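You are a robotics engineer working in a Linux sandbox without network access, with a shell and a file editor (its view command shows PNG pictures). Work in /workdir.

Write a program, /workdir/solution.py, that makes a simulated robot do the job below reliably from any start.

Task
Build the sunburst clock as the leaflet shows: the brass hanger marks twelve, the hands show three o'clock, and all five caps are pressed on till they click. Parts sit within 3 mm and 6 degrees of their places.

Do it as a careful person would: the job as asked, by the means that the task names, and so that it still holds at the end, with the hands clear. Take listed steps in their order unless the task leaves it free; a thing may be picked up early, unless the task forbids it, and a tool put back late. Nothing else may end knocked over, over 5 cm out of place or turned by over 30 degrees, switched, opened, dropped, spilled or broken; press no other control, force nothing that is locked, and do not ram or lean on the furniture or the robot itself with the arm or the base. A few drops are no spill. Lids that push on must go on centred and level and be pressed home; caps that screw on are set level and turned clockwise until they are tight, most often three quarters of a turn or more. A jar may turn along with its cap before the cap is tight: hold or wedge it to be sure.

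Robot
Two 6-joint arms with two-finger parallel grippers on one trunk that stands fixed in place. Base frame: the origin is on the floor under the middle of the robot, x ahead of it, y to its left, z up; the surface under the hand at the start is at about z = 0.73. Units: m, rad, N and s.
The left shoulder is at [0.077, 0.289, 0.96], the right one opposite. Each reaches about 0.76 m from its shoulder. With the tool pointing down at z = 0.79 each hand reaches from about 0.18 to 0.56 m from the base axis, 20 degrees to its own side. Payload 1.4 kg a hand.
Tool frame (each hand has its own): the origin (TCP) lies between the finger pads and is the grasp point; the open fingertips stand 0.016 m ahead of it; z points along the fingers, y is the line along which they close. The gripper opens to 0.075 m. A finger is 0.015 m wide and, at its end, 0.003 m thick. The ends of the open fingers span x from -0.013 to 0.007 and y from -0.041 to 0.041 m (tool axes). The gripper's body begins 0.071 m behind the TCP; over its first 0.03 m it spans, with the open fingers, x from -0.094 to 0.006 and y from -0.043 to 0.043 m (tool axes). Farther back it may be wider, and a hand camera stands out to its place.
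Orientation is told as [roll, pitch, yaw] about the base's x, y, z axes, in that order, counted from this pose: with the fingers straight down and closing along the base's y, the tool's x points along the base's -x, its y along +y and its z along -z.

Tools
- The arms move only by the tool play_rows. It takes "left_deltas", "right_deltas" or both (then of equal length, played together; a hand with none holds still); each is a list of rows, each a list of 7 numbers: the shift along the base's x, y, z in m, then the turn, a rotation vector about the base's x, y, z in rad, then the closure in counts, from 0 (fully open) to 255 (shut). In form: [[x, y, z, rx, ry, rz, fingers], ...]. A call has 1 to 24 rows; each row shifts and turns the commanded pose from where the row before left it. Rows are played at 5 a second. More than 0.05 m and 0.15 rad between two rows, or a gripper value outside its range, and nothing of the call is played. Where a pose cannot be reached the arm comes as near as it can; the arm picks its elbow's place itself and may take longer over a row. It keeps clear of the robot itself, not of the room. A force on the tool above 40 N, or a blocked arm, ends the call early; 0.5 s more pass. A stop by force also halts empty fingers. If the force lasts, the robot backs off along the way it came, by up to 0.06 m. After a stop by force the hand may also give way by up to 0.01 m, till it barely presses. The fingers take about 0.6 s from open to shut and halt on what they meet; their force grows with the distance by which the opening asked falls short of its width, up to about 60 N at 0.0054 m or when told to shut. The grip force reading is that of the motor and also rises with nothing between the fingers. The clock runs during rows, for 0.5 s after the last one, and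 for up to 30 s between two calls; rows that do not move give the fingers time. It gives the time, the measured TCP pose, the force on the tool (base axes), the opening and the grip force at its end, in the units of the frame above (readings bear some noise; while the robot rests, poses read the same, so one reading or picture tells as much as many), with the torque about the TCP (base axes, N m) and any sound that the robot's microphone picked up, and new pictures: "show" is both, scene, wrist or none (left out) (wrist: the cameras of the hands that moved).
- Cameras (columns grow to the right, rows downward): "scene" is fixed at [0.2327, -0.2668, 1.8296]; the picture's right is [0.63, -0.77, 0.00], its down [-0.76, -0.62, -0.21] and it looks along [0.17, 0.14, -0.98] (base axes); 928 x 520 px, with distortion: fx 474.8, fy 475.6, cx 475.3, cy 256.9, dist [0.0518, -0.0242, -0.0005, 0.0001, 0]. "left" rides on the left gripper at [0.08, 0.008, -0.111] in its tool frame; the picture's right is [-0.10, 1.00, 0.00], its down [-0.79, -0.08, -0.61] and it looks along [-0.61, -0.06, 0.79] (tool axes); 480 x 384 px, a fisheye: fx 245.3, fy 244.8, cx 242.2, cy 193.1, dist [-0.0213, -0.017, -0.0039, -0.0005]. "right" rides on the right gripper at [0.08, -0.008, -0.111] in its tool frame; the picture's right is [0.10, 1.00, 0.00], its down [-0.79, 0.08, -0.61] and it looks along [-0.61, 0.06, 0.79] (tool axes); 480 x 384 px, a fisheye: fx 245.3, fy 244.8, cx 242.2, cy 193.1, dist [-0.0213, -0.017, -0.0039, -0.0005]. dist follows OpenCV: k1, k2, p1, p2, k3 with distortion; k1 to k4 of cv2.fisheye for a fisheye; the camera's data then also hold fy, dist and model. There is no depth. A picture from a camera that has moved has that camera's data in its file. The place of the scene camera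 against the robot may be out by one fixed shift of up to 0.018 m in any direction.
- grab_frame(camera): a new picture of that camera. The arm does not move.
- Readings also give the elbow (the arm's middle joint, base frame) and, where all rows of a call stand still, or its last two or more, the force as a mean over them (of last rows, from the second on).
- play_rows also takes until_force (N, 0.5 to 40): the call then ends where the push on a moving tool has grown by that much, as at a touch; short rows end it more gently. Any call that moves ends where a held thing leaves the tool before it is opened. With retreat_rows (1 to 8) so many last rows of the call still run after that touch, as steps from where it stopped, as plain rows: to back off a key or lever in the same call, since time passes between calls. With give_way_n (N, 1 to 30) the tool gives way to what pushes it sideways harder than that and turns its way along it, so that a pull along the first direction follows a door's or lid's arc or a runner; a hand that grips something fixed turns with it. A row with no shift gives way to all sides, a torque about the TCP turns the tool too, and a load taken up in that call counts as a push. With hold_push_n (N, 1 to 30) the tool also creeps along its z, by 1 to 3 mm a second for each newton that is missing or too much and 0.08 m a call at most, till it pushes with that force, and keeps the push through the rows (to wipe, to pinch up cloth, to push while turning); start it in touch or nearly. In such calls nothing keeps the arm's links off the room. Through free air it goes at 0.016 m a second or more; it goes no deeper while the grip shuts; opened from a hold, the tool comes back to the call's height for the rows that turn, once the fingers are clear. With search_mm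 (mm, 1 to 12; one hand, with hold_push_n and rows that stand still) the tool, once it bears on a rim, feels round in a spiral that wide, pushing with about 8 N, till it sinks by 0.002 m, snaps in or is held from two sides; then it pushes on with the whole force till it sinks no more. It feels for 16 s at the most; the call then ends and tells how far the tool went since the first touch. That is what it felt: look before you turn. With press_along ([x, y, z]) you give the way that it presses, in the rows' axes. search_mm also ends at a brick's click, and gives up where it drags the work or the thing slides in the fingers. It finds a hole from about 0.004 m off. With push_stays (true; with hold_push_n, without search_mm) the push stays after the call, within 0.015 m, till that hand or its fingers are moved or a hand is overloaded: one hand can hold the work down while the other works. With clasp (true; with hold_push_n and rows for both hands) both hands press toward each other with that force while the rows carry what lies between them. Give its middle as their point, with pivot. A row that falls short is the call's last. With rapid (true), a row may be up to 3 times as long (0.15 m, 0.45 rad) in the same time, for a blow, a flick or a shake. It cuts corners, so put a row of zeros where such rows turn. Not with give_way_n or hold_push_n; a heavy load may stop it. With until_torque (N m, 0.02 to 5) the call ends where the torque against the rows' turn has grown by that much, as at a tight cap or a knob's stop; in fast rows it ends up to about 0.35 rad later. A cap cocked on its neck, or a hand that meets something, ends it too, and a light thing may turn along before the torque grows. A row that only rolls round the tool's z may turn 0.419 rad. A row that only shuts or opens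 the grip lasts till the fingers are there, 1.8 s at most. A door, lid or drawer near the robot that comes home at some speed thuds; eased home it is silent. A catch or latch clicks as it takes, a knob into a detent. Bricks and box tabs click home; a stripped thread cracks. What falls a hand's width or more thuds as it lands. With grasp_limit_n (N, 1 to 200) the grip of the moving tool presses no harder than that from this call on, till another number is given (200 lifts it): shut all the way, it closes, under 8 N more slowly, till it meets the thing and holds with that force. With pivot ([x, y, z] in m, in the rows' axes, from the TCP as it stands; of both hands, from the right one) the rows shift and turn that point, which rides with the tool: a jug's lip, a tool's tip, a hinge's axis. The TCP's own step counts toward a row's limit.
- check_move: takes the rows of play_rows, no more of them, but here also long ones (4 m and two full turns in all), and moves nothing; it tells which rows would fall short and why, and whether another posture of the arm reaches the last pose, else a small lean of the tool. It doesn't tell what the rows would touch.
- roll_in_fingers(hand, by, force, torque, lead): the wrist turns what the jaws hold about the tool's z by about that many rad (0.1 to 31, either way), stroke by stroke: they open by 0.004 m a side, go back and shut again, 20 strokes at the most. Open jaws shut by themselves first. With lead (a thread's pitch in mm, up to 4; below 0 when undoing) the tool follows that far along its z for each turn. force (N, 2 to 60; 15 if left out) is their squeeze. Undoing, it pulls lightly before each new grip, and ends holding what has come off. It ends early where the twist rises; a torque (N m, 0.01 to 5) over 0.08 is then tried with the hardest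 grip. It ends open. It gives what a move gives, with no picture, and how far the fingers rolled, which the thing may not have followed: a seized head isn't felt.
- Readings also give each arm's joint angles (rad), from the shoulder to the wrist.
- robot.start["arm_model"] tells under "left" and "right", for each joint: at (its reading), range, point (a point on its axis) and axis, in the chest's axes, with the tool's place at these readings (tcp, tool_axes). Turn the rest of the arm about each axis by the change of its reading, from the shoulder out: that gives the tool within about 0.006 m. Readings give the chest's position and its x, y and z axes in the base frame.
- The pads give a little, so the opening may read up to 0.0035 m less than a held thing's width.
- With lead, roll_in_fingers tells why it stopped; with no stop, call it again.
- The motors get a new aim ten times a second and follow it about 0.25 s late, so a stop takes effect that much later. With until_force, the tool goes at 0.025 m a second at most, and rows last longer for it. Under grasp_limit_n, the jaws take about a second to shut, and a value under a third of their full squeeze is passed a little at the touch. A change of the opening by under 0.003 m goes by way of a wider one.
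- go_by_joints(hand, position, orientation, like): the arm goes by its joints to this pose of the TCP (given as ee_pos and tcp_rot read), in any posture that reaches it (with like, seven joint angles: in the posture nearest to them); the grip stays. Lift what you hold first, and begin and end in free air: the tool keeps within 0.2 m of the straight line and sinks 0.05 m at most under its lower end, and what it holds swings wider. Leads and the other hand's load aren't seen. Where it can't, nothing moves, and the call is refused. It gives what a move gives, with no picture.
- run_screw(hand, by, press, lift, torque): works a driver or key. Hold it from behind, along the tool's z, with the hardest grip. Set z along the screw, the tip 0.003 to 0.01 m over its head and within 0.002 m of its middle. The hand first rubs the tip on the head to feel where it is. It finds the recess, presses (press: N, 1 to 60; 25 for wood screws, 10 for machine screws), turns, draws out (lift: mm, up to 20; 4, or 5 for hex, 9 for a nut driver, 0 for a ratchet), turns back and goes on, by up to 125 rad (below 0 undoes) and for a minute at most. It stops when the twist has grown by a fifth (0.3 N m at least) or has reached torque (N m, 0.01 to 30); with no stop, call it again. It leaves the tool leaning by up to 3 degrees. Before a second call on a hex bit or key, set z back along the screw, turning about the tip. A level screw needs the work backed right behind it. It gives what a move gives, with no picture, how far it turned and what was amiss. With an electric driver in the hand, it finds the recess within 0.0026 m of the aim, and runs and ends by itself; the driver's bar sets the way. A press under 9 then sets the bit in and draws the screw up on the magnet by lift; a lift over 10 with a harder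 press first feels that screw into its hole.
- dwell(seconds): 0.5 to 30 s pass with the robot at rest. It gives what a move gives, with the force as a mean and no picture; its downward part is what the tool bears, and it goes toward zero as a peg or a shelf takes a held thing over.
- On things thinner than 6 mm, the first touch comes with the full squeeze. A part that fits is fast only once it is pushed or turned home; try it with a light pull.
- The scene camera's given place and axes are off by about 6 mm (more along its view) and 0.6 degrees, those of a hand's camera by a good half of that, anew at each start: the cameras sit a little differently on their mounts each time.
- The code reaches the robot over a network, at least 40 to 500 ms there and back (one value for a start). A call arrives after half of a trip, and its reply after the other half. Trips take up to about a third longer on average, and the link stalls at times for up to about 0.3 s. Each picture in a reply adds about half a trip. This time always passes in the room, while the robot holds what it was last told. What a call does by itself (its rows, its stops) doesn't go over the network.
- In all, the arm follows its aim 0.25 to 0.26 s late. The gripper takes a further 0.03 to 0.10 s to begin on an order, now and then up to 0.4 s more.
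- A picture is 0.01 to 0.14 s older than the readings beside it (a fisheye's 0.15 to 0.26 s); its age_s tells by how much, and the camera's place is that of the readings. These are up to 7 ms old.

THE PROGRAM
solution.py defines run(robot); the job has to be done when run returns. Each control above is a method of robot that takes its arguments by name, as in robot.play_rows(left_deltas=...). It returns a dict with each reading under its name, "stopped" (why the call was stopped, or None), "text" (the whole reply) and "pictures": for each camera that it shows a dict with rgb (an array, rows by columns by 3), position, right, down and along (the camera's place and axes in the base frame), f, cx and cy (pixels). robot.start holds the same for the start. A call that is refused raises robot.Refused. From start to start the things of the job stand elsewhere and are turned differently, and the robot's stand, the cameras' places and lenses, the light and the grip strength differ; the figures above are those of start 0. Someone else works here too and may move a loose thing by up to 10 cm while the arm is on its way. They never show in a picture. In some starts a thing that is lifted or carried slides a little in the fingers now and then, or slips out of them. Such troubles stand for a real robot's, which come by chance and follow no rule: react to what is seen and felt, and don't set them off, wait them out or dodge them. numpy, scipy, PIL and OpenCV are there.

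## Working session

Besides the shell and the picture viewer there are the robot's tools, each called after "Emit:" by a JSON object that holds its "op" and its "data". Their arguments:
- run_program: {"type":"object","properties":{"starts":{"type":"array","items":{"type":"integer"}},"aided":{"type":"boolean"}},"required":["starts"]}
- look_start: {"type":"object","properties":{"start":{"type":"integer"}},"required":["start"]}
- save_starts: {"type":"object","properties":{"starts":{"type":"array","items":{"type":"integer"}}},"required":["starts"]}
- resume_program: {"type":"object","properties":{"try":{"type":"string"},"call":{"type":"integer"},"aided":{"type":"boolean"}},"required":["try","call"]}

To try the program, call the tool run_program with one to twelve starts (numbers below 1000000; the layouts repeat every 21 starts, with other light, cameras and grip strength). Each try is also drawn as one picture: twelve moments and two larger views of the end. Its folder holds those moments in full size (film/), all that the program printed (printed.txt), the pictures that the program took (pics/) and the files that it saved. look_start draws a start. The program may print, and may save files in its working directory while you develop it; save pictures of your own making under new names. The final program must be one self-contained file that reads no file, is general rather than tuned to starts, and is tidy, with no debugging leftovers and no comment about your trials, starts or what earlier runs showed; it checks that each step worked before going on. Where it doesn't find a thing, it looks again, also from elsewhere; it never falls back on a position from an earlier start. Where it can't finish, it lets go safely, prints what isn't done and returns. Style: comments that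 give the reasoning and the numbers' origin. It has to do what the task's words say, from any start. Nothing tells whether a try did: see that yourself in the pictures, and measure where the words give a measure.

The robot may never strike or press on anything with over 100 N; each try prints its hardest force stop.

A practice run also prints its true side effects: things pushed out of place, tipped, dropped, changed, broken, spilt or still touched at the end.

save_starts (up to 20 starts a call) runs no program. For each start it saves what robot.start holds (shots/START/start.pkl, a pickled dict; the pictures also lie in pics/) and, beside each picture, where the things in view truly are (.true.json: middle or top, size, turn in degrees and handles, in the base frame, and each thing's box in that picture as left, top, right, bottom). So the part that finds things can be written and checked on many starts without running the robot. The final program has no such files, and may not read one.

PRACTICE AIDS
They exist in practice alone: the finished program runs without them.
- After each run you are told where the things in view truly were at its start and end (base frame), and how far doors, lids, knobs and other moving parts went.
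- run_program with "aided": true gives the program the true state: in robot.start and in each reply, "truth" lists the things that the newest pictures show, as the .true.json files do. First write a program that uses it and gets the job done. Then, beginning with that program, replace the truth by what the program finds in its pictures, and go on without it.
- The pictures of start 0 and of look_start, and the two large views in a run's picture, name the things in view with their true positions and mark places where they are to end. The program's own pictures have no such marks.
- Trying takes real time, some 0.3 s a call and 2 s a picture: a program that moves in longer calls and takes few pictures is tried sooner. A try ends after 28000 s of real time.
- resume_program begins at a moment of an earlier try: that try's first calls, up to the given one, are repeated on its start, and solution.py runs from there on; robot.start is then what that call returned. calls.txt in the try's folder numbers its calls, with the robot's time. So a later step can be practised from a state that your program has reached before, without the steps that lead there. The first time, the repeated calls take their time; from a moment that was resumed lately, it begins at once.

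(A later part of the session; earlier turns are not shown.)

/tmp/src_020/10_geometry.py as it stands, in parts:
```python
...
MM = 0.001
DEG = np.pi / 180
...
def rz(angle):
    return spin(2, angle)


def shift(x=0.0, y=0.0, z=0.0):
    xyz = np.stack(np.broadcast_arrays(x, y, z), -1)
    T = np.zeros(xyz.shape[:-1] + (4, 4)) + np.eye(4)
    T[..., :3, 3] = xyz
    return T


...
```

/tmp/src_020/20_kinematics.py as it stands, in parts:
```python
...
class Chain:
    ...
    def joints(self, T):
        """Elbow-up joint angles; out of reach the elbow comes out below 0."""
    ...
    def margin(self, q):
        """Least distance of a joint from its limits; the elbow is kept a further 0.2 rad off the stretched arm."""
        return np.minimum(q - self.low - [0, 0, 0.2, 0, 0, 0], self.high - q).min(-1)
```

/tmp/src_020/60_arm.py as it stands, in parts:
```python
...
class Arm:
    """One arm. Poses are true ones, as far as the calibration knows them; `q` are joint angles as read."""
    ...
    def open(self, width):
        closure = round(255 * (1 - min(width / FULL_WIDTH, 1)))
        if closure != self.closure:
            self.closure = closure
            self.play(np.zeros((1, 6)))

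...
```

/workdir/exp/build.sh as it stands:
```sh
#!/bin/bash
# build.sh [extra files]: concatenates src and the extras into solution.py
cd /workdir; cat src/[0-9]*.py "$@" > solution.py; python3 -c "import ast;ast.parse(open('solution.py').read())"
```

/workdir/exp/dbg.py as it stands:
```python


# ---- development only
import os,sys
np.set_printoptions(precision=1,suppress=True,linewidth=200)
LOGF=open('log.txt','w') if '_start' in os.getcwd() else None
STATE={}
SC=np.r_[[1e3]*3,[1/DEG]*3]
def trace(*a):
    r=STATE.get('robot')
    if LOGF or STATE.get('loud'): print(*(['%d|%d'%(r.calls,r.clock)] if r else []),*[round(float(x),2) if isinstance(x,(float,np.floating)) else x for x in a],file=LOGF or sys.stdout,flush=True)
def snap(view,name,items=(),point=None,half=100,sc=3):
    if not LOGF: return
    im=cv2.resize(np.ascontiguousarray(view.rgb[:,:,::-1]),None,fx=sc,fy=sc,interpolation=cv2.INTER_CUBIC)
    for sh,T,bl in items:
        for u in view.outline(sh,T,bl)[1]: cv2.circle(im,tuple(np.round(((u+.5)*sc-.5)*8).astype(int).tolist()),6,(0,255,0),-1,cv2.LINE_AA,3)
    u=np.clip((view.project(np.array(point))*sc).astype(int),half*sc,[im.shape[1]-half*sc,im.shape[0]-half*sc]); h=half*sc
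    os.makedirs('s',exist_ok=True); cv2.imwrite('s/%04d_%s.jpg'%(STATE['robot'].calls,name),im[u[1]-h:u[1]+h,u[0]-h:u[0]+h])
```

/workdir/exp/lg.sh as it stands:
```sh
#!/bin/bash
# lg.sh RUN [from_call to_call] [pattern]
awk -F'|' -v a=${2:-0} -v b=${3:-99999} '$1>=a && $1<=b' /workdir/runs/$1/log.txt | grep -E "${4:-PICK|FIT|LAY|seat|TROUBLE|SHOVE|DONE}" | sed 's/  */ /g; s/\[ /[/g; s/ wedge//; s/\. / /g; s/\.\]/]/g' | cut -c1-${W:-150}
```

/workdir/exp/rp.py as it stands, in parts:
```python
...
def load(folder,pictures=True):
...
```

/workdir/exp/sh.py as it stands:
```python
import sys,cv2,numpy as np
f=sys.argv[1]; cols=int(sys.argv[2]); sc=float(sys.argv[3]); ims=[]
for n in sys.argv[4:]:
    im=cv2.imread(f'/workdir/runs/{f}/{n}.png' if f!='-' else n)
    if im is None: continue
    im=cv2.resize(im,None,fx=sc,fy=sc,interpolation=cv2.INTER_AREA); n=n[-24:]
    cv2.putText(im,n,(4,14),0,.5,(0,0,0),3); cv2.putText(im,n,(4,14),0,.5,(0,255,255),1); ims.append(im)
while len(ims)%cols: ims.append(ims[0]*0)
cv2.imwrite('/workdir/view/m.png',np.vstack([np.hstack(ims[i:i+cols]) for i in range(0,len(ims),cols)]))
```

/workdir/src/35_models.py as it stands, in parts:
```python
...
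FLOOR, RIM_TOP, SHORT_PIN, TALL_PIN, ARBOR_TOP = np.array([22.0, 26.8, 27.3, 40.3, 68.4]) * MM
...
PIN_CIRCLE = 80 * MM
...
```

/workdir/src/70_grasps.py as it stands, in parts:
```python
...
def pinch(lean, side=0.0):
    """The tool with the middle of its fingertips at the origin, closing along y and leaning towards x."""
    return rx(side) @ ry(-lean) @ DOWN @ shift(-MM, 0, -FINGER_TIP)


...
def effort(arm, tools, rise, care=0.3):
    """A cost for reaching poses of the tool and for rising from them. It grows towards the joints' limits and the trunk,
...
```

```bash
cd /workdir/exp; sed -n 1,54p ../src/20_kinematics.py | grep -v "^$" | head -60; grep -h "FIT maple\|FIT walnut" ../runs/022_start{2,4,7,14,17}/log.txt | awk '{print $3,$6,$7}' | sort -k2n | awk '{a[$1" "$2]=a[$1" "$2]" "$3} END{for(k in a) print k,a[k]}' | sort -k2n; for s in 2 4 7 11 14 17 5 15 20; do echo -n "$s: "; grep -B60 "FIT walnut wedge at 11" ../runs/022_start$s/log.txt | grep PICK | sed 's/.*lean/lean/' | cut -d' ' -f2,8 | tr '\n' ';'; echo; done
```

```text
# ---------------------------------------------------------------- kinematics
class Chain:
    """Closed-form kinematics of one arm, with its sizes taken from robot.start["arm_model"].
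    Joints: azimuth, shoulder, elbow (0 when stretched), wrist pitch, wrist side, roll.
    """
    def __init__(self, start, side):
        model = start["arm_model"][side]
        real = [0, 1, 3, 4, 5, 6]
        point = np.array(model["point"])[real] + start["chest position"]
        axis = np.array(model["axis"])[real]
        tool = shift(*(np.array(model["tcp"]) + start["chest position"]))
        tool[:3, :3] = np.array(model["tool_axes"]).T
        # The side and roll axes cross in the wrist's middle.
        wrist = point[5] + axis[5] * ((point[4] - point[5]) @ axis[5])
        self.root = np.r_[point[0, :2], point[1, 2]]
        self.offset = norm(point[1] - self.root)
        self.links = norm(np.diff([point[1], point[2], point[3], wrist], axis=0))
        self.tcp = -apply(inverse(tool), wrist)
        at = self.joints(tool)
        spare = np.array(model["range"])[real] - np.array(model["at"])[real, None]
        half = np.diff(spare)[:, 0] / 2
        self.low = np.r_[-2.0, at[1], 0.0, at[3], -half[4:]] + spare[:, 0] * [0, 1, 0, 1, 0, 0]
        self.high = np.r_[2.0, at[1:4] + spare[1:4, 1], half[4:]]
    def pose(self, q):
        q = np.moveaxis(q, -1, 0)
        T = shift(*self.root) @ rz(q[0]) @ shift(self.offset)
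        for angle, length in zip(q[1:4], self.links):
            T = T @ ry(angle) @ shift(z=length)
        return T @ rx(q[4]) @ rz(q[5]) @ shift(*self.tcp)
    def joints(self, T):
        """Elbow-up joint angles; out of reach the elbow comes out below 0."""
        wrist = apply(T, -self.tcp) - self.root
        azimuth = np.arctan2(wrist[..., 1], wrist[..., 0])
        R = rz(-azimuth) @ T
        pitch = np.arctan2(R[..., 0, 2], R[..., 2, 2]) % (2 * np.pi)
        a, b, c = self.links
        r = np.hypot(wrist[..., 0], wrist[..., 1]) - self.offset - c * np.sin(pitch)
        z = wrist[..., 2] - c * np.cos(pitch)
        cosine = (r * r + z * z - a * a - b * b) / (2 * a * b)
        elbow = np.where(cosine > 1, 1 - cosine, np.arccos(np.clip(cosine, -1, 1)))
        shoulder = np.arctan2(r, z) - np.arctan2(b * np.sin(elbow), a + b * np.cos(elbow))
        return np.stack([azimuth, shoulder, elbow, pitch - shoulder - elbow,
                         -np.arcsin(np.clip(R[..., 1, 2], -1, 1)), np.arctan2(R[..., 1, 0], R[..., 1, 1])], -1)
    def margin(self, q):
        """Least distance of a joint from its limits; the elbow is kept a further 0.2 rad off the stretched arm."""
        return np.minimum(q - self.low - [0, 0, 0.2, 0, 0, 0], self.high - q).min(-1)
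maple 1  0.55 0.6 1.06 1.07 1.48
walnut 2  0.52 0.52 0.54 0.63 0.83
maple 4  0.3 0.43 0.46 0.61 0.63
walnut 5  0.33 0.41 0.45 0.46 0.47
maple 7  0.32 0.38 0.39 0.46 0.64
walnut 8  0.3 0.4 0.48 0.5 0.52
maple 10  0.56 0.67 0.8 0.93 1.2
walnut 11  0.83 0.94 0.97 1.34 1.35 1.96
2: 34.0 45.4;7.0 43.0;7.0 43.0;
4: 45.0 49.7;40.0 49.0;45.0 48.36;7.0 43.0;
7: 7.0 46.0;15.0 40.0;15.0 40.0;15.0 40.0;
11: 7.0 43.0;45.0 49.0;7.0 43.0;
14: 7.0 49.05;7.0 46.0;7.0 43.0;
17: 26.0 43.0;45.0 45.4;7.0 43.0;
5: 
15: 
20: 
```

```bash
cd /workdir/exp; sed -n 1,60p mock.py | cut -c1-200
```

```text
from dv import *
import solution as S
WW=pickle.load(open('worlds.pkl','rb')); K={k.name:k for k in KINDS+CAP.postures}
class Rb:
    Refused=KeyError
    def __init__(s,start): s.start=start; s.calls=0; s.clock=0; s.cmd={a:reading(start,a) for a in('left','right')}; s.w={'left':.075,'right':.075}; s.B=None
    def reply(s):
        r=dict(s.start,stopped=None,text='',heard='snap' if s.B and s.B.pressing else None); s.calls+=1
        for a,T in s.cmd.items():
            r[a+'_ee_pos']=T[:3,3]; r[a+'_tcp_rot']=Rotation.from_matrix((T@inverse(DOWN))[:3,:3]).as_euler('xyz'); r[a+'_width']=s.w[a]
        return r
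    def go_by_joints(s,**k): return s.reply()
    def play_rows(s,**k):
        for a in s.cmd:
            for row in k.get(a+'_deltas',[]):
                s.cmd[a]=nudge(s.cmd[a],np.array(row[:6])); s.clock+=.2; s.w[a]=.075*(1-row[6]/255) if row[6]<255 else s.hold
                arm=[x for x in s.B.arms if x.side==a][0]
                if arm.chain.margin(arm.chain.joints(s.cmd[a]))<-.15: print('  !! command out of range',arm.chain.joints(s.cmd[a]))
        s.clock+=.9; return s.reply()
Arm.STICTION=Arm.BACKLASH=np.zeros(6); Arm.STIFFNESS=Arm.STIFFNESS*1e6
class M(Builder):
    def survey(s):
        board,clock,fixed,inp,parts,cals=WW[s.n]; W=s.world=World(board); W.clock,W.fixed,W.in_play=clock,fixed.copy(),inp; W.parts=[Part(K[n],T.copy()) for n,T in parts if T[0,3]<.75 or n!='cap']
        caps=[p for p in W.parts if p.kind is CAP]; caps[0].kind=UPTURNED_CAP
        while W.missing(CAP): W.parts.append(Part(CAP,shift(.3,.2,TABLE)))
        for a in s.arms: a.calibration=cals[a.side]; a.regain_command()
        s.active=s.arms[1]
    pressing=False
    def press_home(s):
        s.pressing=True; r=Builder.press_home(s); s.pressing=False; return r
    def drop_in(s,*a): s.robot.hold=0; return Builder.drop_in(s,*a)
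    def look(s,arm,resting_at=None): s.robot.clock+=2
    def confirm(s,arm,part): s.robot.clock+=2; return True
    def pick(s,plan): s.robot.hold=plan.width; return Builder.pick(s,plan)
    def push_along(s,*a): s.robot.hold=0; r=Builder.push_along(s,*a); p=a[1]; p.pose=resting_poses(p.kind,p.pose,s.world.heights([p]))[0]; return r
World.relocate=lambda s,part,view: part
def tr(*a):
    if a[0] in ('SHOVE','TROUBLE') or (a[0] in('PICK','LAY','FIT') and LOUD): print(*[round(float(x),2) if isinstance(x,(float,np.floating)) else x for x in a])
    if a[0] in('PICK','LAY','FIT','SHOVE'): SEQ.append(a[0][0]+('' if a[0]!='PICK' else a[3][0]+'%.0f'%a[5]))
S.trace=tr; LOUD='-v' in sys.argv; np.set_printoptions(precision=0)
for n in [int(a) for a in sys.argv[1:] if a!='-v']:
    SEQ=[]; t=time.process_time(); r=Rb(rp.load(f'/workdir/runs/007_start{n}')[0][2]); B=M(r); B.n=n; B.robot=r; r.B=B; B.build(); print(n,'calls',r.calls,'clock %d cpu %d'%(r.clock,time.process_time(
```

```bash
cd /workdir/exp; ./build.sh exp/dbg.py; cat > /tmp/t.py <<'EOF'
import sys; sys.path.insert(0,'/workdir/exp')
from dv import *
WW=pickle.load(open('/workdir/exp/worlds.pkl','rb'))
for n in (2,5,7,10,12,18,19):
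    board,clock,fixed,inp,parts,cals=WW[n]
    class R: start=rp.load(f'/workdir/runs/007_start{n}')[0][2]
    arm=Arm(R,'right'); arm.calibration=cals['right']
    print(n,board[:2,3],(arm.calibration.errors[3:9]/DEG).round(1))
    for head in (30,):
        out=[]
        for lean in (0,4,7,10,15):
            seat=shift(*board[:3,3])@rz(head*DEG)@shift(PIN_CIRCLE,0,FLOOR+9*MM)
            tool=seat@shift(-7*MM,0,8*MM)@pinch(lean*DEG)
            q=arm.joints(tool); q2=arm.joints(shift(z=11*MM)@tool)
            out.append('%d: el %.2f m %.2f,%.2f c %.2f'%(lean,q[2],arm.chain.margin(q),arm.chain.margin(q2),effort(arm,tool,11*MM,1.5)))
        print('  ',' | '.join(out))
print(arm.chain.low,arm.chain.high,q)
EOF
python /tmp/t.py; ./lg.sh 022_start15 700 9999 | head -60
```

```text
2 [ 0.46 -0.19] [-0.4  0.3  0.7  4.1  1.1 -2.5]
   0: el 0.51 m 0.31,0.28 c 3.73 | 4: el 0.72 m 0.52,0.50 c 1.17 | 7: el 0.85 m 0.65,0.63 c 0.73 | 10: el 0.96 m 0.76,0.74 c 0.53 | 15: el 1.13 m 0.93,0.90 c 0.38
5 [ 0.46 -0.19] [ 0.4  0.1  0.8 -3.3  0.1  1.2]
   0: el -0.10 m -0.30,-0.32 c inf | 4: el 0.27 m 0.07,0.02 c 7.54 | 7: el 0.52 m 0.32,0.29 c 3.41 | 10: el 0.69 m 0.49,0.47 c 1.36 | 15: el 0.90 m 0.70,0.68 c 0.62
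7 [ 0.47 -0.19] [-0.1  0.5  0.6 -3.8  1.8 -0. ]
   0: el -0.11 m -0.31,-0.32 c inf | 4: el 0.24 m 0.04,-0.02 c inf | 7: el 0.50 m 0.30,0.28 c 3.82 | 10: el 0.68 m 0.48,0.45 c 1.43 | 15: el 0.90 m 0.70,0.67 c 0.64
10 [ 0.47 -0.28] [ 0.4 -0.5  0.9 -1.9 -1.7  0.3]
   0: el 0.46 m 0.26,0.23 c 5.18 | 4: el 0.68 m 0.43,0.40 c 1.43 | 7: el 0.81 m 0.54,0.51 c 0.86 | 10: el 0.92 m 0.64,0.61 c 0.61 | 15: el 1.09 m 0.80,0.77 c 0.42
12 [ 0.47 -0.23] [ 0.8 -0.3  0.8  6.5 -1.1  0.2]
   0: el 0.76 m 0.55,0.52 c 1.02 | 4: el 0.91 m 0.69,0.65 c 0.61 | 7: el 1.02 m 0.78,0.75 c 0.47 | 10: el 1.11 m 0.88,0.84 c 0.39 | 15: el 1.26 m 1.03,1.00 c 0.31
18 [ 0.42 -0.29] [ 0.5 -0.1  0.7  4.1  1.3  2.4]
   0: el 1.18 m 0.71,0.67 c 0.38 | 4: el 1.29 m 0.81,0.78 c 0.33 | 7: el 1.36 m 0.89,0.86 c 0.30 | 10: el 1.44 m 0.97,0.94 c 0.28 | 15: el 1.55 m 1.10,1.07 c 0.28
19 [ 0.47 -0.19] [-0.3 -0.2  0.9  0.5  5.1 -1.3]
   0: el 0.28 m 0.08,0.04 c 7.22 | 4: el 0.58 m 0.38,0.36 c 2.34 | 7: el 0.73 m 0.53,0.51 c 1.12 | 10: el 0.86 m 0.66,0.63 c 0.71 | 15: el 1.04 m 0.84,0.80 c 0.45
[-2.   -1.54  0.   -1.3  -1.54 -2.06] [2.   2.06 2.81 1.78 1.54 2.06] [ 0.27  0.89  1.04  0.94 -0.16 -0.23]
704|1330 LAY walnut [440 -440 739] cost 1.12 onward 0.66 spare 81.88
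710|1339 PICK walnut [439.9 -437.8 745.5] right cost 0.66 risk 0.31 direct fine lean 0.0 turn 0.0 z 8.0 w 43.0 57.0
724|1362 LAY walnut [440 -440 739] cost 1.13 onward 0.66 spare 81.88
730|1372 PICK walnut [441.6 -439.1 745.5] right cost 0.66 risk 0.31 direct fine lean 0.0 turn 0.0 z 8.0 w 43.0 57.0
743|1393 LAY walnut [440 -440 739] cost 1.13 onward 0.66 spare 81.88
749|1402 PICK walnut [442.2 -437.5 745.5] right cost 0.66 risk 0.31 direct fine lean 0.0 turn 0.0 z 8.0 w 43.0 57.0
763|1425 LAY walnut [440 -440 739] cost 1.12 onward 0.66 spare 81.88
769|1435 PICK walnut [442.2 -437.8 745.5] right cost 0.66 risk 0.31 direct fine lean 0.0 turn 0.0 z 8.0 w 43.0 57.0
782|1456 LAY walnut [440 -440 739] cost 1.13 onward 0.66 spare 81.88
788|1466 PICK walnut [444.9 -439.4 745.5] right cost 0.66 risk 0.31 direct fine lean 0.0 turn 0.0 z 8.0 w 43.0 57.0
802|1490 LAY walnut [440 -440 739] cost 1.13 onward 0.66 spare 81.88
808|1500 PICK walnut [442.8 -438.3 745.5] right cost 0.66 risk 0.31 direct fine lean 0.0 turn 0.0 z 8.0 w 43.0 57.0
822|1523 LAY walnut [440 -440 739] cost 1.13 onward 0.66 spare 81.88
828|1533 PICK walnut [439.7 -438.9 745.5] right cost 0.66 risk 0.31 direct fine lean 0.0 turn 0.0 z 8.0 w 43.0 57.0
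841|1554 LAY walnut [440 -440 739] cost 1.13 onward 0.66 spare 81.88
847|1564 PICK walnut [440.7 -440 745.5] right cost 0.66 risk 0.31 direct fine lean 0.0 turn 0.0 z 8.0 w 43.0 57.0
861|1587 LAY walnut [440 -440 739] cost 1.12 onward 0.66 spare 81.88
867|1597 PICK walnut [442 -439.9 745.5] right cost 0.66 risk 0.31 direct fine lean 0.0 turn 0.0 z 8.0 w 43.0 57.0
880|1618 LAY walnut [440 -440 739] cost 1.12 onward 0.66 spare 81.88
886|1627 PICK walnut [442.1 -438.4 745.5] right cost 0.66 risk 0.31 direct fine lean 0.0 turn 0.0 z 8.0 w 43.0 57.0
898|1647 LAY walnut [440 -440 739] cost 1.13 onward 0.66 spare 81.88
904|1657 PICK walnut [440.3 -437.8 745.5] right cost 0.66 risk 0.31 direct fine lean 0.0 turn 0.0 z 8.0 w 43.0 57.0
917|1678 LAY walnut [440 -440 739] cost 1.12 onward 0.66 spare 81.88
923|1688 PICK walnut [442.9 -439.2 745.5] right cost 0.66 risk 0.31 direct fine lean 0.0 turn 0.0 z 8.0 w 43.0 57.0
937|1711 LAY walnut [440 -440 739] cost 1.12 onward 0.66 spare 81.88
943|1721 PICK walnut [441.5 -440.2 745.5] right cost 0.66 risk 0.31 direct fine lean 0.0 turn 0.0 z 8.0 w 43.0 57.0
957|1745 LAY walnut [440 -440 739] cost 1.12 onward 0.66 spare 81.88
963|1754 PICK walnut [442.4 -437.7 745.5] right cost 0.66 risk 0.31 direct fine lean 0.0 turn 0.0 z 8.0 w 43.0 57.0
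977|1778 LAY walnut [440 -440 739] cost 1.12 onward 0.66 spare 81.88
983|1787 PICK walnut [441.9 -437.7 745.5] right cost 0.66 risk 0.31 direct fine lean 0.0 turn 0.0 z 8.0 w 43.0 57.0
997|1811 LAY walnut [440 -440 739] cost 1.13 onward 0.66 spare 81.88
1003|1821 PICK walnut [441.1 -438.7 745.5] right cost 0.66 risk 0.31 direct fine lean 0.0 turn 0.0 z 8.0 w 43.0 57.0
1017|1844 LAY walnut [440 -440 739] cost 1.12 onward 0.66 spare 81.88
1023|1854 PICK walnut [441.7 -438.5 745.5] right cost 0.66 risk 0.31 direct fine lean 0.0 turn 0.0 z 8.0 w 43.0 57.0
1037|1878 LAY walnut [440 -440 739] cost 1.12 onward 0.66 spare 81.88
1043|1887 PICK walnut [444.1 -439.5 745.5] right cost 0.66 risk 0.31 direct fine lean 0.0 turn 0.0 z 8.0 w 43.0 57.0
1057|1911 LAY walnut [440 -440 739] cost 1.13 onward 0.66 spare 81.88
1063|1921 PICK walnut [441.6 -439.4 745.5] right cost 0.66 risk 0.31 direct fine lean 0.0 turn 0.0 z 8.0 w 43.0 57.0
1077|1945 LAY walnut [440 -440 739] cost 1.12 onward 0.66 spare 81.88
1083|1955 PICK walnut [440.7 -439.8 745.5] right cost 0.66 risk 0.31 direct fine lean 0.0 turn 0.0 z 8.0 w 43.0 57.0
1097|1979 LAY walnut [440 -440 739] cost 1.12 onward 0.66 spare 81.88
1103|1989 PICK walnut [442.4 -439.5 745.5] right cost 0.66 risk 0.31 direct fine lean 0.0 turn 0.0 z 8.0 w 43.0 57.0
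1117|2012 LAY walnut [440 -440 739] cost 1.12 onward 0.66 spare 81.88
1123|2022 PICK walnut [442.5 -440.1 745.5] right cost 0.66 risk 0.31 direct fine lean 0.0 turn 0.0 z 8.0 w 43.0 57.0
1137|2045 LAY walnut [440 -440 739] cost 1.11 onward 0.66 spare 81.88
1143|2056 PICK walnut [442.3 -440 745.5] right cost 0.66 risk 0.31 direct fine lean 0.0 turn 0.0 z 8.0 w 43.0 57.0
1157|2080 LAY walnut [440 -440 739] cost 1.11 onward 0.66 spare 81.88
1163|2090 PICK walnut [443.6 -440 745.5] right cost 0.66 risk 0.31 direct fine lean 0.0 turn 0.0 z 8.0 w 43.0 57.0
1177|2115 LAY walnut [440 -440 739] cost 1.11 onward 0.66 spare 81.88
1183|2125 PICK walnut [441.3 -438 745.5] right cost 0.66 risk 0.31 direct fine lean 0.0 turn 0.0 z 8.0 w 43.0 57.0
1196|2146 LAY walnut [440 -440 739] cost 1.11 onward 0.66 spare 81.88
1202|2157 PICK walnut [442 -438 745.5] right cost 0.66 risk 0.31 direct fine lean 0.0 turn 0.0 z 8.0 w 43.0 57.0
1216|2181 LAY walnut [440 -440 739] cost 1.11 onward 0.66 spare 81.88
1222|2192 PICK walnut [441.3 -438.4 745.5] right cost 0.66 risk 0.31 direct fine lean 0.0 turn 0.0 z 8.0 w 43.0 57.0
1236|2215 LAY walnut [440 -440 739] cost 1.12 onward 0.66 spare 81.88
```

```bash
cd /workdir/exp; ./lg.sh 022_start15 560 705 "PICK|FIT|LAY|seat|TROUBLE|SHOVE|DONE|slot|drop|perched|gone|found" | head -40; grep -h "DONE" ../runs/022_start*/log.txt | grep "maple\|walnut" | sed 's/.*\[//; s/\]//' | awk '{print int($3*2+100.5)/2-50}' | sort -n | uniq -c | tr '\n' ';'; echo; grep -h " seat " ../runs/022_start*/log.txt | sed 's/.*seat //; s/[][]//g' | awk '($4>2.5||$4<-2.5||$1<0.45||$2*$2+$3*$3>6)' | sed 's/  */ /g' | head -50 | paste - - -
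```

```text
560|1063 slot [0.7 -2.2 1.3 -0 -0.2 0.1] 12.49
561|1065 LAY walnut [420 -420 739] cost 1.67 onward 0.61 spare 68.76
568|1078 PICK walnut [418.8 -417.6 745.5] right cost 0.61 risk 0.29 direct fine lean 0.0 turn 0.0 z 8.0 w 43.0 57.0
581|1100 FIT walnut at 2 1.08
588|1118 slot [0.6 1.8 -0.5 0.2 -0.5 -0 ] 9.07
611|1156 drop 0.0 width 43.2 [-0.3 0.5 0.2]
612|1156 perched [2 1.8 5.6 -0.8 -6.1 0.7]
628|1185 drop 0.0 width 0.0 [-2.4 -1.4 -0.6]
632|1189 seat 0.8 [1.6 -1.4 8 1.4 -1.2 -0 ]
632|1189 PICK walnut [498.9 -246.8 775.7] right cost 0.78 risk 0.44 direct fine lean 0.0 turn 0.0 z 8.0 w 43.0 57.0
636|1201 DONE walnut at 2 [-1.5 0.4 0.8 0.4 -0.2 0.3]
636|1201 PICK walnut [646 29 742.2] left cost 7.37 risk 2.67 lean 45.0 turn 20.0 z 1.5 w 49.7 63.7
646|1222 LAY walnut [480 0 739] cost 2.2 onward 1.24 spare 37.95
652|1233 PICK walnut [479.8 -0.6 745.5] right cost 1.94 risk 0.9 direct fine lean 7.0 turn 0.0 z 8.0 w 43.0 57.0
666|1266 LAY walnut [440 -420 739] cost 1.93 onward 0.65 spare 68.76
673|1280 PICK walnut [441.4 -415.6 745.5] right cost 0.65 risk 0.3 direct fine lean 0.0 turn 0.0 z 8.0 w 43.0 57.0
687|1303 LAY walnut [440 -440 739] cost 1.14 onward 0.66 spare 81.88
693|1313 PICK walnut [439.9 -435.9 745.5] right cost 0.65 risk 0.31 direct fine lean 0.0 turn 0.0 z 8.0 w 43.0 57.0
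704|1330 LAY walnut [440 -440 739] cost 1.12 onward 0.66 spare 81.88
      1 -2;      2 -1.5;      4 -1;     23 -0.5;     21 0;     13 0.5;      6 1;      5 1.5;      1 2;      2 2.5;
0.45 -0.7 0.3 4.7 -3. 3.5 0.6	0.26 3.7 1.6 -0.6 -1.6 0.8 0.5	0.61 -0.9 0.2 5.7 -4. 4. -0.4
0.02 0.1 -0.3 0.5 2. 1.3 4.8	0.37 1. -0.9 11.2 -15.7 7.6 3.5	0.43 1.6 1. -0.3 0.5 -0.8 -0.5
0.72 -0.3 0.2 3.5 -1.7 -0.6 -0. 	0.8 1.6 -1.4 8. 1.4 -1.2 -0. 	0.74 -0.7 0.1 2.7 0.2 0.5 -0.3
0.81 -1.3 1.5 7.4 -0.8 0.4 -0.1	0.49 2.4 1.4 -0.3 0.7 -1. -2.2	0.68 2.4 1.7 -0.9 2.7 -3.1 -1.1
0.8 13.7 -9.7 4.7 9.1 7.7 -11.5	0.7 2.4 -0.5 -1. 1.5 -1.8 1.2	0.53 2. -0.8 3.6 0.4 0. -0.4
```

```bash
cd /workdir/exp; ./lg.sh 022_start15 693 726 "." | head -50; ./lg.sh 022_start15 0 600 "calib|DONE"
```

```text
693|1313 PICK walnut [439.9 -435.9 745.5] right cost 0.65 risk 0.31 direct fine lean 0.0 turn 0.0 z 8.0 w 43.0 57.0
696|1316 look 0.57 125 [-0.1 0.8 0 0.2 0 -0 ]
696|1316 seen walnut 0.77 [0 0.4 0 -0.4 -1.2 0.5]
696|1316 miss [1.7 -3.5 2.3]
697|1319 miss [2.6 -3.2 8.1]
698|1321 miss [0.2 -0.8 2.9]
699|1322 miss [4.4 -0.1 3.1]
700|1325 miss [0 0.9 0.6]
702|1328 gripped 42.2 [-0.2 0.9 0.8]
704|1330 look 0.54 141 [-0.4 0.7 -0.6 0.2 0.1 0.1]
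704|1330 load 0.8 0.8 77 [0.4 0.1 0 -0.1 -0.3 0.3]
704|1330 LAY walnut [440 -440 739] cost 1.12 onward 0.66 spare 81.88
706|1333 look 0.58 137 [-0.3 0.3 -0.3 0.2 0 -0.1]
706|1333 load 0.8 0.8 77 [0.3 0.1 0 -0.1 -0.4 0.3]
707|1335 miss [0.1 -2.2 -0.1]
710|1339 PICK walnut [439.9 -437.8 745.5] right cost 0.66 risk 0.31 direct fine lean 0.0 turn 0.0 z 8.0 w 43.0 57.0
713|1343 look 0.56 130 [-0.2 0.6 0.1 0.2 0 -0.1]
713|1343 seen walnut 0.75 [1.9 0.3 -0 -0.6 -1.4 0.6]
713|1343 miss [3.7 -3.3 1.5]
714|1345 miss [-1.4 -1.4 3 ]
715|1347 miss [1.3 -1.4 4.5]
716|1349 miss [2.7 0.6 4.3]
717|1351 miss [2.6 0.7 3.2]
718|1353 miss [1.5 0.8 2.9]
719|1355 miss [0.8 -0.5 1.7]
720|1357 miss [-0.1 -0.2 1.4]
722|1360 gripped 43.2 [-1.3 0.2 1.3]
724|1362 look 0.52 150 [-0.3 1.2 -0.6 0.2 0.1 0.1]
724|1362 load 0.8 0.8 78 [0.6 0.2 -0 -0.1 -0.6 0.5]
724|1362 LAY walnut [440 -440 739] cost 1.13 onward 0.66 spare 81.88
726|1365 look 0.55 137 [-0.1 1.3 -0.2 0.2 0 0.1]
726|1365 load 0.78 0.78 77 [0.6 0.2 0 -0 -0.8 0.6]
29|52 calibrated right [-0.5 0.6 0.6 -0 0.3 -0.4] [0.6 0.7 0.6 0.7 0.6 0.6 0.6 0 0.6 0.6 0.6 0.6 0.6]
46|85 calibrated left [-0.7 0.4 0.7 -1.9 -0.7 2.9] [0.6 0.6 0.7 0.7 0.6 0.7 0.7 0.7]
68|133 DONE padauk at 3 [-0.1 1.1 -1.2 1.6 -0.3 -0.2]
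89|171 DONE padauk at 12 [0.1 0.4 -0.6 0.4 -0.1 -0 ]
108|203 DONE padauk at 9 [-0.4 0.3 -0.9 0.4 -0.3 0 ]
195|400 DONE padauk at 6 [0.6 0.4 -1.3 -0.1 -1.5 -0.1]
228|457 DONE maple at 7 [0.6 -0.3 0.1 -0.6 -0.5 -0.3]
264|520 DONE maple at 1 [0.3 0.7 0.2 1.1 -1.5 -0.1]
315|611 DONE maple at 4 [-0.1 0.3 -0 0.7 -0 1.3]
406|775 DONE maple at 10 [-0.2 0.7 -0 0.5 0.1 -0 ]
526|1000 DONE walnut at 5 [0.6 -0.3 1.9 1.7 -2 0.9]
```

```bash
cd /workdir/exp; ./lg.sh 022_start15 406 560 "PICK|FIT|LAY|seat|TROUBLE|SHOVE|DONE|slot|drop|perched|gone|found" | head -40; ls ../runs/022_start15/s | grep seat | tr '\n' ' '
```

```text
406|775 seat 0.86 [-0.2 0.7 -0 0.5 0.1 -0 ]
406|775 DONE maple at 10 [-0.2 0.7 -0 0.5 0.1 -0 ]
406|775 PICK walnut [285.6 -546.7 736.7] right cost 0.65 risk 0.34 direct fine lean 0.0 turn 0.0 z 8.0 w 43.0 57.0
419|801 FIT walnut at 8 0.42
427|820 slot [0.2 -0.3 -1.4 0 -0.3 0.1] 8.52
441|842 drop 0.0 width 0.0 [-0.9 -1.1 0.6]
445|846 seat 0.72 [-0.3 0.2 3.5 -1.7 -0.6 -0 ]
445|846 PICK walnut [443.6 -636.2 736.3] right cost 2.82 risk 2.48 direct fine lean 15.0 turn 0.0 z 8.0 w 40.0 54.0
460|876 FIT walnut at 8 0.46
468|896 slot [1.2 -1.8 3.4 0.3 -0.1 0.1] 12.59
469|897 LAY walnut [440 -440 739] cost 1.67 onward 0.63 spare 88.44
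477|913 PICK walnut [438.3 -435.9 745.5] right cost 0.63 risk 0.31 direct fine lean 0.0 turn 0.0 z 8.0 w 43.0 57.0
491|937 FIT walnut at 5 0.63
499|954 slot [0.8 -0.8 -0.9 -0.1 -0.5 0.1] 9.83
522|995 drop 0.0 width 0.0 [-1.6 -0.9 -0.3]
526|1000 seat 0.71 [0.6 -0.3 1.9 1.7 -2 0.9]
526|1000 DONE walnut at 5 [0.6 -0.3 1.9 1.7 -2 0.9]
526|1000 PICK walnut [358.7 152.1 745 ] right cost 4.58 risk 0.58 lean 15.0 turn 0.0 z 1.5 w 49.0 63.0
534|1013 LAY walnut [380 0 739] cost 1.95 onward 0.72 spare 24.07
540|1025 PICK walnut [379.5 0.1 745.5] right cost 0.72 risk 0.39 direct fine lean 7.0 turn 0.0 z 8.0 w 43.0 57.0
552|1044 FIT walnut at 8 0.72
560|1063 slot [0.7 -2.2 1.3 -0 -0.2 0.1] 12.49
0068_seat.jpg 0089_seat.jpg 0108_seat.jpg 0195_seat.jpg 0228_seat.jpg 0264_seat.jpg 0315_seat.jpg 0406_seat.jpg 0445_seat.jpg 0526_seat.jpg 0632_seat.jpg 
```

```bash
cd /workdir/exp; python sh.py - 3 0.7 ../runs/022_start15/s/{0445,0526,0632}_seat.jpg; ./lg.sh 022_start15 441 446 "."; ./lg.sh 022_start15 522 526 ".";  ./lg.sh 022_start15 628 636 "."; cat ../src/40_vision.py | sed -n 62,126p
```

```text
441|842 drop 0.0 width 0.0 [-0.9 -1.1 0.6]
445|846 look 0.58 327 [0.1 -1.1 -1.1 -0.3 -0 0 ]
445|846 seat 0.72 [-0.3 0.2 3.5 -1.7 -0.6 -0 ]
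445|846 PICK walnut [443.6 -636.2 736.3] right cost 2.82 risk 2.48 direct fine lean 15.0 turn 0.0 z 8.0 w 40.0 54.0
522|995 drop 0.0 width 0.0 [-1.6 -0.9 -0.3]
526|1000 look 0.54 347 [0.2 0.4 -0.1 0.1 -0.1 -0.1]
526|1000 seat 0.71 [0.6 -0.3 1.9 1.7 -2 0.9]
526|1000 DONE walnut at 5 [0.6 -0.3 1.9 1.7 -2 0.9]
526|1000 PICK walnut [358.7 152.1 745 ] right cost 4.58 risk 0.58 lean 15.0 turn 0.0 z 1.5 w 49.0 63.0
628|1185 drop 0.0 width 0.0 [-2.4 -1.4 -0.6]
632|1189 look 0.54 315 [-1.4 1.4 -0.5 0.2 0.4 0.2]
632|1189 seat 0.8 [1.6 -1.4 8 1.4 -1.2 -0 ]
632|1189 PICK walnut [498.9 -246.8 775.7] right cost 0.78 risk 0.44 direct fine lean 0.0 turn 0.0 z 8.0 w 43.0 57.0
636|1201 look 0.61 231 [-0 -2 -0.2 -0.1 0.1 -0.2]
636|1201 seen walnut 0.76 [-3.1 1.9 -7.2 -1 1 0.3]
636|1201 no longer fits
636|1201 DONE walnut at 2 [-1.5 0.4 0.8 0.4 -0.2 0.3]
636|1201 PICK walnut [646 29 742.2] left cost 7.37 risk 2.67 lean 45.0 turn 20.0 z 1.5 w 49.7 63.7
        """Visible edge points of a shape at a pose: in space, in the picture, and the picture's normal there."""
        edges = shape.edges
        sight = apply(inverse(pose), self.pose[:3, 3]) - edges[:, :3]
        one, two = (sight * edges[:, 6:9]).sum(1) > 0, (sight * edges[:, 9:12]).sum(1) > 0
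        edges = edges[np.choose(edges[:, 12].astype(int) + 1, [one & two, one != two, one | two])]
        points = apply(pose, edges[:, :3])
        pixels = self.project(points)
        along = self.project(points + 1e-4 * edges[:, 3:6] @ pose[:3, :3].T) - pixels
        # An edge that runs nearly along the line of sight has no direction in the picture.
        keep = self.shows(pixels) & (norm(along) * norm(points - self.pose[:3, 3]) > 0.25e-4 * self.focal[0])
        for other, place in blockers:
            back = inverse(place)
            keep[keep] = ~other.hides(apply(back, self.pose[:3, 3]), apply(back, points[keep]))
        return points[keep], pixels[keep], unit(along[keep])[:, ::-1] * (1, -1)

    def steps(self, pixels, normals, reach):
        """Colour steps across each edge point within `reach` pixels: their offsets, and weights from 0 to 1."""
        offsets = np.arange(-reach - 1.5, reach + 1.51, 0.5)
        line = pixels[:, None] + offsets[:, None] * normals[:, None]
        sideways = normals[:, None, ::-1] * (1, -1)
        profile = sum(self.colours(line + k * sideways) for k in (-1, 0, 1)) / 3
        step = norm(profile[:, 4:] + profile[:, 3:-1] - profile[:, 1:-3] - profile[:, :-4]) / 3
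        before, here, after = step[:, :-2], step[:, 1:-1], step[:, 2:]
        peak = (here > before) & (here >= after)
        fraction = np.where(peak, (before - after) / np.minimum(2 * (before + after - 2 * here), -1e-6), 0)
        # Grain makes steps of up to some 5 grey levels a pixel; a step of 10 counts half.
        return offsets[3:-3] + 0.5 * fraction, peak * here ** 2 / (here ** 2 + 10.0 ** 2)


Fit = namedtuple("Fit", "pose covariance support count")


def spread(*sigmas):
    return np.diag(np.square(np.hstack(sigmas)))


def fit_edges(view, shape, pose, covariance, blockers=(), start=None, reach=None):
    """Moves a shape until its edges lie on colour steps, held back by a prior (pose, covariance).

    Each step near an edge point pulls with a Gaussian weight that narrows as the fit closes in, so that
    shadows and grain lose to the steps that agree with one another. The search starts as wide as the prior's
    three sigma (`reach`, in pixels), and `support` is the mean weight at its end.
    """
    prior, stiffness = pose, np.linalg.inv(covariance)
    pose = pose if start is None else start
    while True:
        points, pixels, normals = view.outline(shape, pose, blockers)
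        if len(points) < 8:
            return Fit(prior, covariance, 0.0, 0)
        moved = view.project(points + 1e-5 * np.eye(3)[:, None]) - pixels
        gradient = (moved * normals).sum(2).T * 1e5
        jacobian = np.c_[gradient, np.cross(points - pose[:3, 3], gradient)]
        reach = reach or np.clip(3 * np.sqrt((jacobian @ covariance * jacobian).sum(1).mean()), 3, 14)
        offsets, weights = view.steps(pixels, normals, np.ceil(reach))
        so_far, step = difference(pose, prior), np.zeros(6)
        for width in np.geomspace(reach / 2, max(reach / 4, 0.5), 5):
            pull = weights * np.exp(-0.5 * ((offsets - (jacobian @ step)[:, None]) / width) ** 2)
            total = pull.sum(1)
            trust = jacobian.T * (total / (total + 0.15) / (2 * width ** 2))
            information = trust @ jacobian + stiffness
            step = np.linalg.solve(information, trust @ ((pull * offsets).sum(1) / (total + 1e-9)) - stiffness @ so_far)
        pose = nudge(pose, step)
        if reach <= 2:
            return Fit(pose, np.linalg.inv(information), total.mean(), len(points))
        reach = max(0.65 * reach, 2)
```

View /workdir/view/m.png

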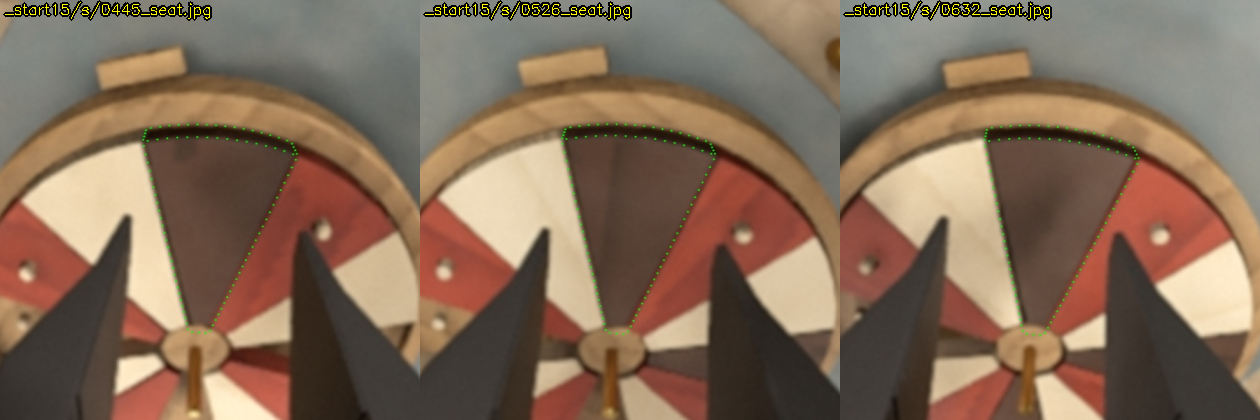

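```bash
cd /workdir/exp; ./lg.sh 022_start0 0 999 "PICK|FIT|LAY|seat|TROUBLE|SHOVE|DONE|gone" | sed 's/the commanded.*//' | head -64
```

```text
46|76 PICK padauk [368.4 -449.3 744.1] right cost 1.38 risk 0.36 direct fine lean 0.0 turn 0.0 z 5.0 w 43.0 57.0
56|100 FIT padauk at 6 0.4
68|119 seat 0.45 [-0.7 0.3 4.7 -3 3.5 0.6]
68|119 PICK padauk [402.6 -219.1 771.2] right cost 0.64 risk 0.32 direct fine lean 0.0 turn 0.0 z 5.0 w 43.0 57.0
73|127 PICK padauk [402.9 -220.4 769.7] right cost 1.45 risk 1.12 direct fine lean 15.0 turn 0.0 z 5.0 w 43.0 57.0
78|136 TROUBLE the right arm stopped: stopped in row 2 (right hand): the held thing left the tool; 
82|140 PICK padauk [402.5 -219.4 772.1] right cost 1.87 risk 1.53 direct fine lean 15.0 turn 0.0 z 5.0 w 43.0 57.0
87|149 PICK padauk [379.8 -230.4 782.1] right cost 0.97 risk 0.63 direct fine lean 15.0 turn 0.0 z 5.0 w 43.0 57.0
96|169 PICK padauk [379.5 -230.6 783 ] right cost 1.84 risk 0.81 direct fine lean 7.0 turn 0.0 z 5.0 w 43.0 57.0
105|192 PICK padauk [381.6 -232.1 780.6] right cost 2.1 risk 1.77 direct fine lean 15.0 turn 0.0 z 5.0 w 43.0 57.0
109|203 PICK padauk [382.7 -231.8 782.3] right cost 2.41 risk 2.03 direct fine lean 26.0 turn 0.0 z 5.0 w 46.0 60.0
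118|222 PICK padauk [381.4 -232 781.4] right cost 2.93 risk 2.61 direct fine lean 7.0 turn 0.0 z 5.0 w 43.0 57.0
123|233 PICK padauk [379.9 -230.6 782.8] right cost 3.2 risk 2.85 direct fine lean 22.0 turn 0.0 z 5.0 w 43.0 57.0
131|250 PICK padauk [381.2 -232.3 781.6] right cost 4.19 risk 3.87 direct fine lean 0.0 turn 0.0 z 5.0 w 43.0 57.0
135|259 PICK padauk [382.6 -231.8 781.7] right cost 4.6 risk 4.23 direct fine lean 26.0 turn 0.0 z 5.0 w 46.0 60.0
142|274 PICK padauk [381.8 -233 783.1] right cost 5.25 risk 4.91 direct fine lean 22.0 turn 0.0 z 5.0 w 43.0 57.0
151|293 PICK padauk [381.1 -232.3 782.4] right cost 5.97 risk 5.62 direct fine lean 15.0 turn 0.0 z 5.0 w 43.0 57.0
160|313 PICK walnut [472.7 -363.6 745 ] right cost 5.06 risk 0.36 fine lean 7.0 turn 0.0 z 8.0 w 43.0 57.0
172|338 LAY walnut [380 -460 739] cost 2.07 onward 0.32 spare 15.28
178|348 PICK padauk [275.8 -142.3 737.1] right cost 4.2 risk 0.2 lean 0.0 turn 0.0 z 1.5 w 46.0 60.0
181|354 PICK walnut [386.4 -364.5 744.6] right cost 4.34 risk 0.34 fine lean 0.0 turn 0.0 z 8.0 w 43.0 57.0
192|374 LAY walnut [320 -660 730] cost 2.42 onward 0.38 spare 26.74
200|389 SHOVE padauk [381.9 -231.8 781.6] right risk 6.32 gain 5.39 [1.8 -3.9 -14.6] 11.0 lean 0.0 0.14
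205|406 SHOVE padauk [381.9 -232.6 781.9] left risk 6.32 gain 5.89 [-129.8 -7.5 0 ] 11.0 lean 45.0 1.68
216|445 SHOVE padauk [381 -231.7 780.2] right risk 6.35 gain 5.93 [-29.4 -6.1 0 ] 6.0 lean 0.0 0.15
220|458 PICK padauk [288.1 -94.4 735.7] right cost 5.17 risk 1.17 fine lean 0.0 turn 0.0 z 5.0 w 43.0 50.0
232|481 LAY padauk [420 0 739] cost 2.41 onward 0.65 spare 19.17
239|494 SHOVE padauk [376.8 -231.1 780.2] right risk 6.37 gain 5.88 [-37.2 -33.4 0 ] 6.0 lean 5.0 0.15
243|509 SHOVE padauk [381.2 -233.5 781.6] right risk 6.39 gain 4.81 [-24.7 -65.5 0 ] 11.0 lean 0.0 0.17
247|521 SHOVE padauk [382.5 -230.4 780.5] right risk 6.45 gain 5.16 [1.8 -3.9 -14.6] 11.0 lean 0.0 0.14
251|532 PICK padauk [383 -232.1 784.7] right cost 5.23 risk 4.87 direct fine lean 28.0 turn 0.0 z 5.0 w 43.0 57.0
261|556 PICK padauk [379.8 -230.7 783.1] left cost 5.54 risk 1.54 lean 15.0 turn -20.0 z 1.5 w 50.99 64.99
264|565 PICK padauk [376.2 -230.8 777.9] left cost 7.13 risk 3.13 lean 29.6 turn 10.0 z 1.46 w 39.49 53.49
275|592 SHOVE padauk [376.9 -234.2 781 ] right risk 6.99 gain 5.22 [-28.8 -8.4 0 ] 11.0 lean 0.0 0.15
284|618 PICK padauk [418.8 -0.8 745.5] right cost 0.99 risk 0.65 direct fine lean 15.0 turn 0.0 z 5.0 w 43.0 57.0
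295|639 FIT padauk at 12 0.43
317|673 seat 0.61 [-0.5 -0.7 0.4 -0.5 1.9 -0.1]
317|673 DONE padauk at 12 [-0.5 -0.7 0.4 -0.5 1.9 -0.1]
317|673 PICK padauk [349.3 -244.3 762.8] right cost 1.3 risk 0.98 direct fine lean 7.0 turn 0.0 z 5.0 w 43.0 57.0
328|691 FIT padauk at 6 0.44
344|716 seat 0.69 [0.1 -0.1 0.9 -0.2 0.5 1.2]
344|716 DONE padauk at 6 [0.1 -0.1 0.9 -0.2 0.5 1.2]
344|716 PICK padauk [530.8 -578.4 746 ] right cost 2.07 risk 1.73 direct fine lean 15.0 turn 0.0 z 5.0 w 43.0 57.0
355|736 FIT padauk at 9 0.58
374|767 seat 0.26 [3.7 1.6 -0.6 -1.6 0.8 0.5]
374|767 DONE padauk at 9 [0 0 0 0 0 0]
374|767 SHOVE padauk [680.8 86.2 736.1] right risk inf gain 12.38 [-0.5 4.3 -14.6] 11.0 lean 50.0 1.94
383|786 PICK padauk [681.7 95.9 735.4] left cost 9.87 risk 5.17 lean 45.0 turn 10.0 z 6.0 w 31.33 45.33
393|809 TROUBLE the fingers didn't get down beside the padauk
396|812 PICK padauk [681 97.1 736.6] left cost 7.89 risk 3.89 lean 45.0 turn 10.0 z 1.5 w 33.58 47.58
405|828 TROUBLE the left arm stopped: stopped in row 5 (left hand): the held thing left the tool; 
411|835 SHOVE padauk [729.3 85.9 736 ] left risk inf gain 9.33 [-57.8 -93.6 0 ] 11.0 lean 55.0 9.44
423|863 gone padauk [679.5 -10.5 733.9]
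425|868 SHOVE padauk [721.7 76.5 736.5] left risk inf gain 11.59 [-20.2 108.1 0 ] 6.0 lean 55.0 9.34
438|900 gone padauk [705.5 186.3 735 ]
440|904 SHOVE padauk [721 79.4 736 ] left risk inf gain 11.75 [-17.6 88.3 0 ] 6.0 lean 55.0 8.63
452|933 gone padauk [710.4 167.1 734.9]
```

```bash
cd /workdir/exp; ./lg.sh 022_start0 56 96 "." | grep -v " miss " | sed 's/the commanded.*//' | head -50; python sh.py - 4 0.55 ../runs/022_start0/s/{0068_seat,0071_seen,0076_seen,0085_seen,0090_seen,0099_seen,0374_seat,0399_seen}.jpg 2>&1 | tail -1; ls ../runs/022_start0/s | head -30 | tr '\n' ' '; ./lg.sh 022_start0 0 50 calib
```

```text
56|100 look 0.46 605 [-0.5 1.2 -0.6 0.1 0.3 -0.1]
56|100 load 0.7 0.7 98 [-0.2 0.3 -0 0.5 -0.2 -0 ]
56|100 FIT padauk at 6 0.4
58|104 look 0.51 343 [-0.5 0 -0 -0.1 0.1 -0.1]
58|104 load 0.63 0.63 97 [-0.1 0.2 -0 0.3 -0.4 -0.1]
62|111 look 0.49 359 [-0.2 -0 -0.4 -0.2 0.1 -0 ]
62|111 load 0.61 0.61 98 [-0.1 0.3 0 0.4 -0 -0.1]
62|111 hover [0.1 0 0.1 -0.2 -0.4 0.1]
63|113 try sunk 6.02 [1.1 -0.3 12.3 -0.2 -0.2 0.1] [4.1, 1.9, -1.4]
64|115 down [1.1 -0.3 5.6 -0.1 0.1 -0 ]
68|119 look 0.52 387 [0.1 -0 -0.6 -0.1 0 -0 ]
68|119 seat 0.45 [-0.7 0.3 4.7 -3 3.5 0.6]
68|119 PICK padauk [402.6 -219.1 771.2] right cost 0.64 risk 0.32 direct fine lean 0.0 turn 0.0 z 5.0 w 43.0 57.0
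71|123 look 0.52 323 [-0.1 0.1 -0.7 -0.2 0 -0 ]
71|123 seen padauk 0.42 [-0.1 -0.1 0.3 0.2 -0.8 0.1]
71|123 match padauk [393.1 -224.3] 0.88
71|123 match padauk [416.1 -208.3] 0.39
71|123 match padauk [390.3 -227.1] 0.39
71|123 found padauk [402.3 -219.3 771.9] 0.43 False
71|123 found padauk [385.4 -237.5 767.7] 0.15 False
71|123 found padauk [421.9 -203.9 786.8] 0.12 False
73|127 look 0.57 678 [0.3 -0.4 0.3 -0.1 -0.1 0.1]
73|127 match padauk [393.1 -226.3] 0.92
73|127 match padauk [390.3 -230.1] 0.42
73|127 match padauk [416.1 -210.3] 0.37
73|127 match padauk [688.2 78.4] 0.33
73|127 match padauk [661.9 70.3] 0.33
73|127 found padauk [402.9 -220.4 769.7] 0.71 False
73|127 found padauk [652.1 68.1 740.3] 0.42 True
73|127 found padauk [388.4 -238.3 767.9] 0.35 True
73|127 found padauk [420.6 -206.7 786.5] 0.25 False
73|127 found padauk [687.6 68.2 737.1] 0.19 True
73|127 PICK padauk [402.9 -220.4 769.7] right cost 1.45 risk 1.12 direct fine lean 15.0 turn 0.0 z 5.0 w 43.0 57.0
75|131 look 0.51 386 [-0.7 -0.5 -0.1 -0.1 0.1 0.1]
75|131 seen padauk 0.52 [-0.7 1.1 2.7 1.2 2 -0.4]
78|136 TROUBLE the right arm stopped: stopped in row 2 (right hand): the held thing left the tool; 
82|140 look 0.51 546 [-0.2 -0.6 -0 -0.1 0.2 0 ]
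82|140 PICK padauk [402.5 -219.4 772.1] right cost 1.87 risk 1.53 direct fine lean 15.0 turn 0.0 z 5.0 w 43.0 57.0
85|144 look 0.54 258 [0.2 0.3 -1.8 -0.2 -0.1 0 ]
85|144 seen padauk 0.26 [-6.9 5.1 13.4 -6.6 12.6 -4.4]
85|144 match padauk [371.1 -238.3] 0.91
85|144 match padauk [366.4 -238.2] 0.42
85|144 match padauk [394.1 -222.3] 0.41
85|144 match padauk [378.3 -268.9] 0.28
85|144 found padauk [381.7 -231.2 783.2] 0.53 False
85|144 found padauk [348.2 -237.7 764.3] 0.19 False
85|144 found padauk [402.9 -221.4 768.1] 0.13 False
85|144 found padauk [372.3 -259.2 772.4] 0.13 False
87|149 look 0.55 665 [0.6 -0.3 0.9 -0.1 -0.2 0 ]
87|149 match padauk [375.1 -238.3] 0.9
[ WARN:0@0.019] global loadsave.cpp:275 findDecoder imread_('../runs/022_start0/s/0090_seen.jpg'): can't open/read file: check file path/integrity
0050_seen.jpg 0056_load.jpg 0058_load.jpg 0062_load.jpg 0068_seat.jpg 0071_seen.jpg 0075_seen.jpg 0085_seen.jpg 0089_seen.jpg 0099_seen.jpg 0107_seen.jpg 0112_seen.jpg 0121_seen.jpg 0125_seen.jpg 0133_seen.jpg 0138_seen.jpg 0145_seen.jpg 0153_seen.jpg 0163_seen.jpg 0172_load.jpg 0174_load.jpg 0181_seen.jpg 0185_seen.jpg 0192_load.jpg 0194_load.jpg 0205_seen.jpg 0212_seen.jpg 0220_seen.jpg 0224_seen.jpg 0232_load.jpg 29|45 calibrated right [-0.3 0.4 0.8 0.5 -3 1.7] [0.7 0.7 0.6 0.6 0.6 0.6 0.5 0 0.4 0.5 0.6 0.7 0.6]
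46|76 calibrated left [0.6 -0.1 0.8 -4 0.1 -2 ] [0.6 0.7 0.7 0.7 0.6 0.7 0.7 0.6]
```

```bash
cd /workdir/exp; python sh.py - 4 0.55 ../runs/022_start0/s/{0062_load,0068_seat,0071_seen,0075_seen,0085_seen,0089_seen,0317_seat,0374_seat}.jpg
```

```text
(no output)
```

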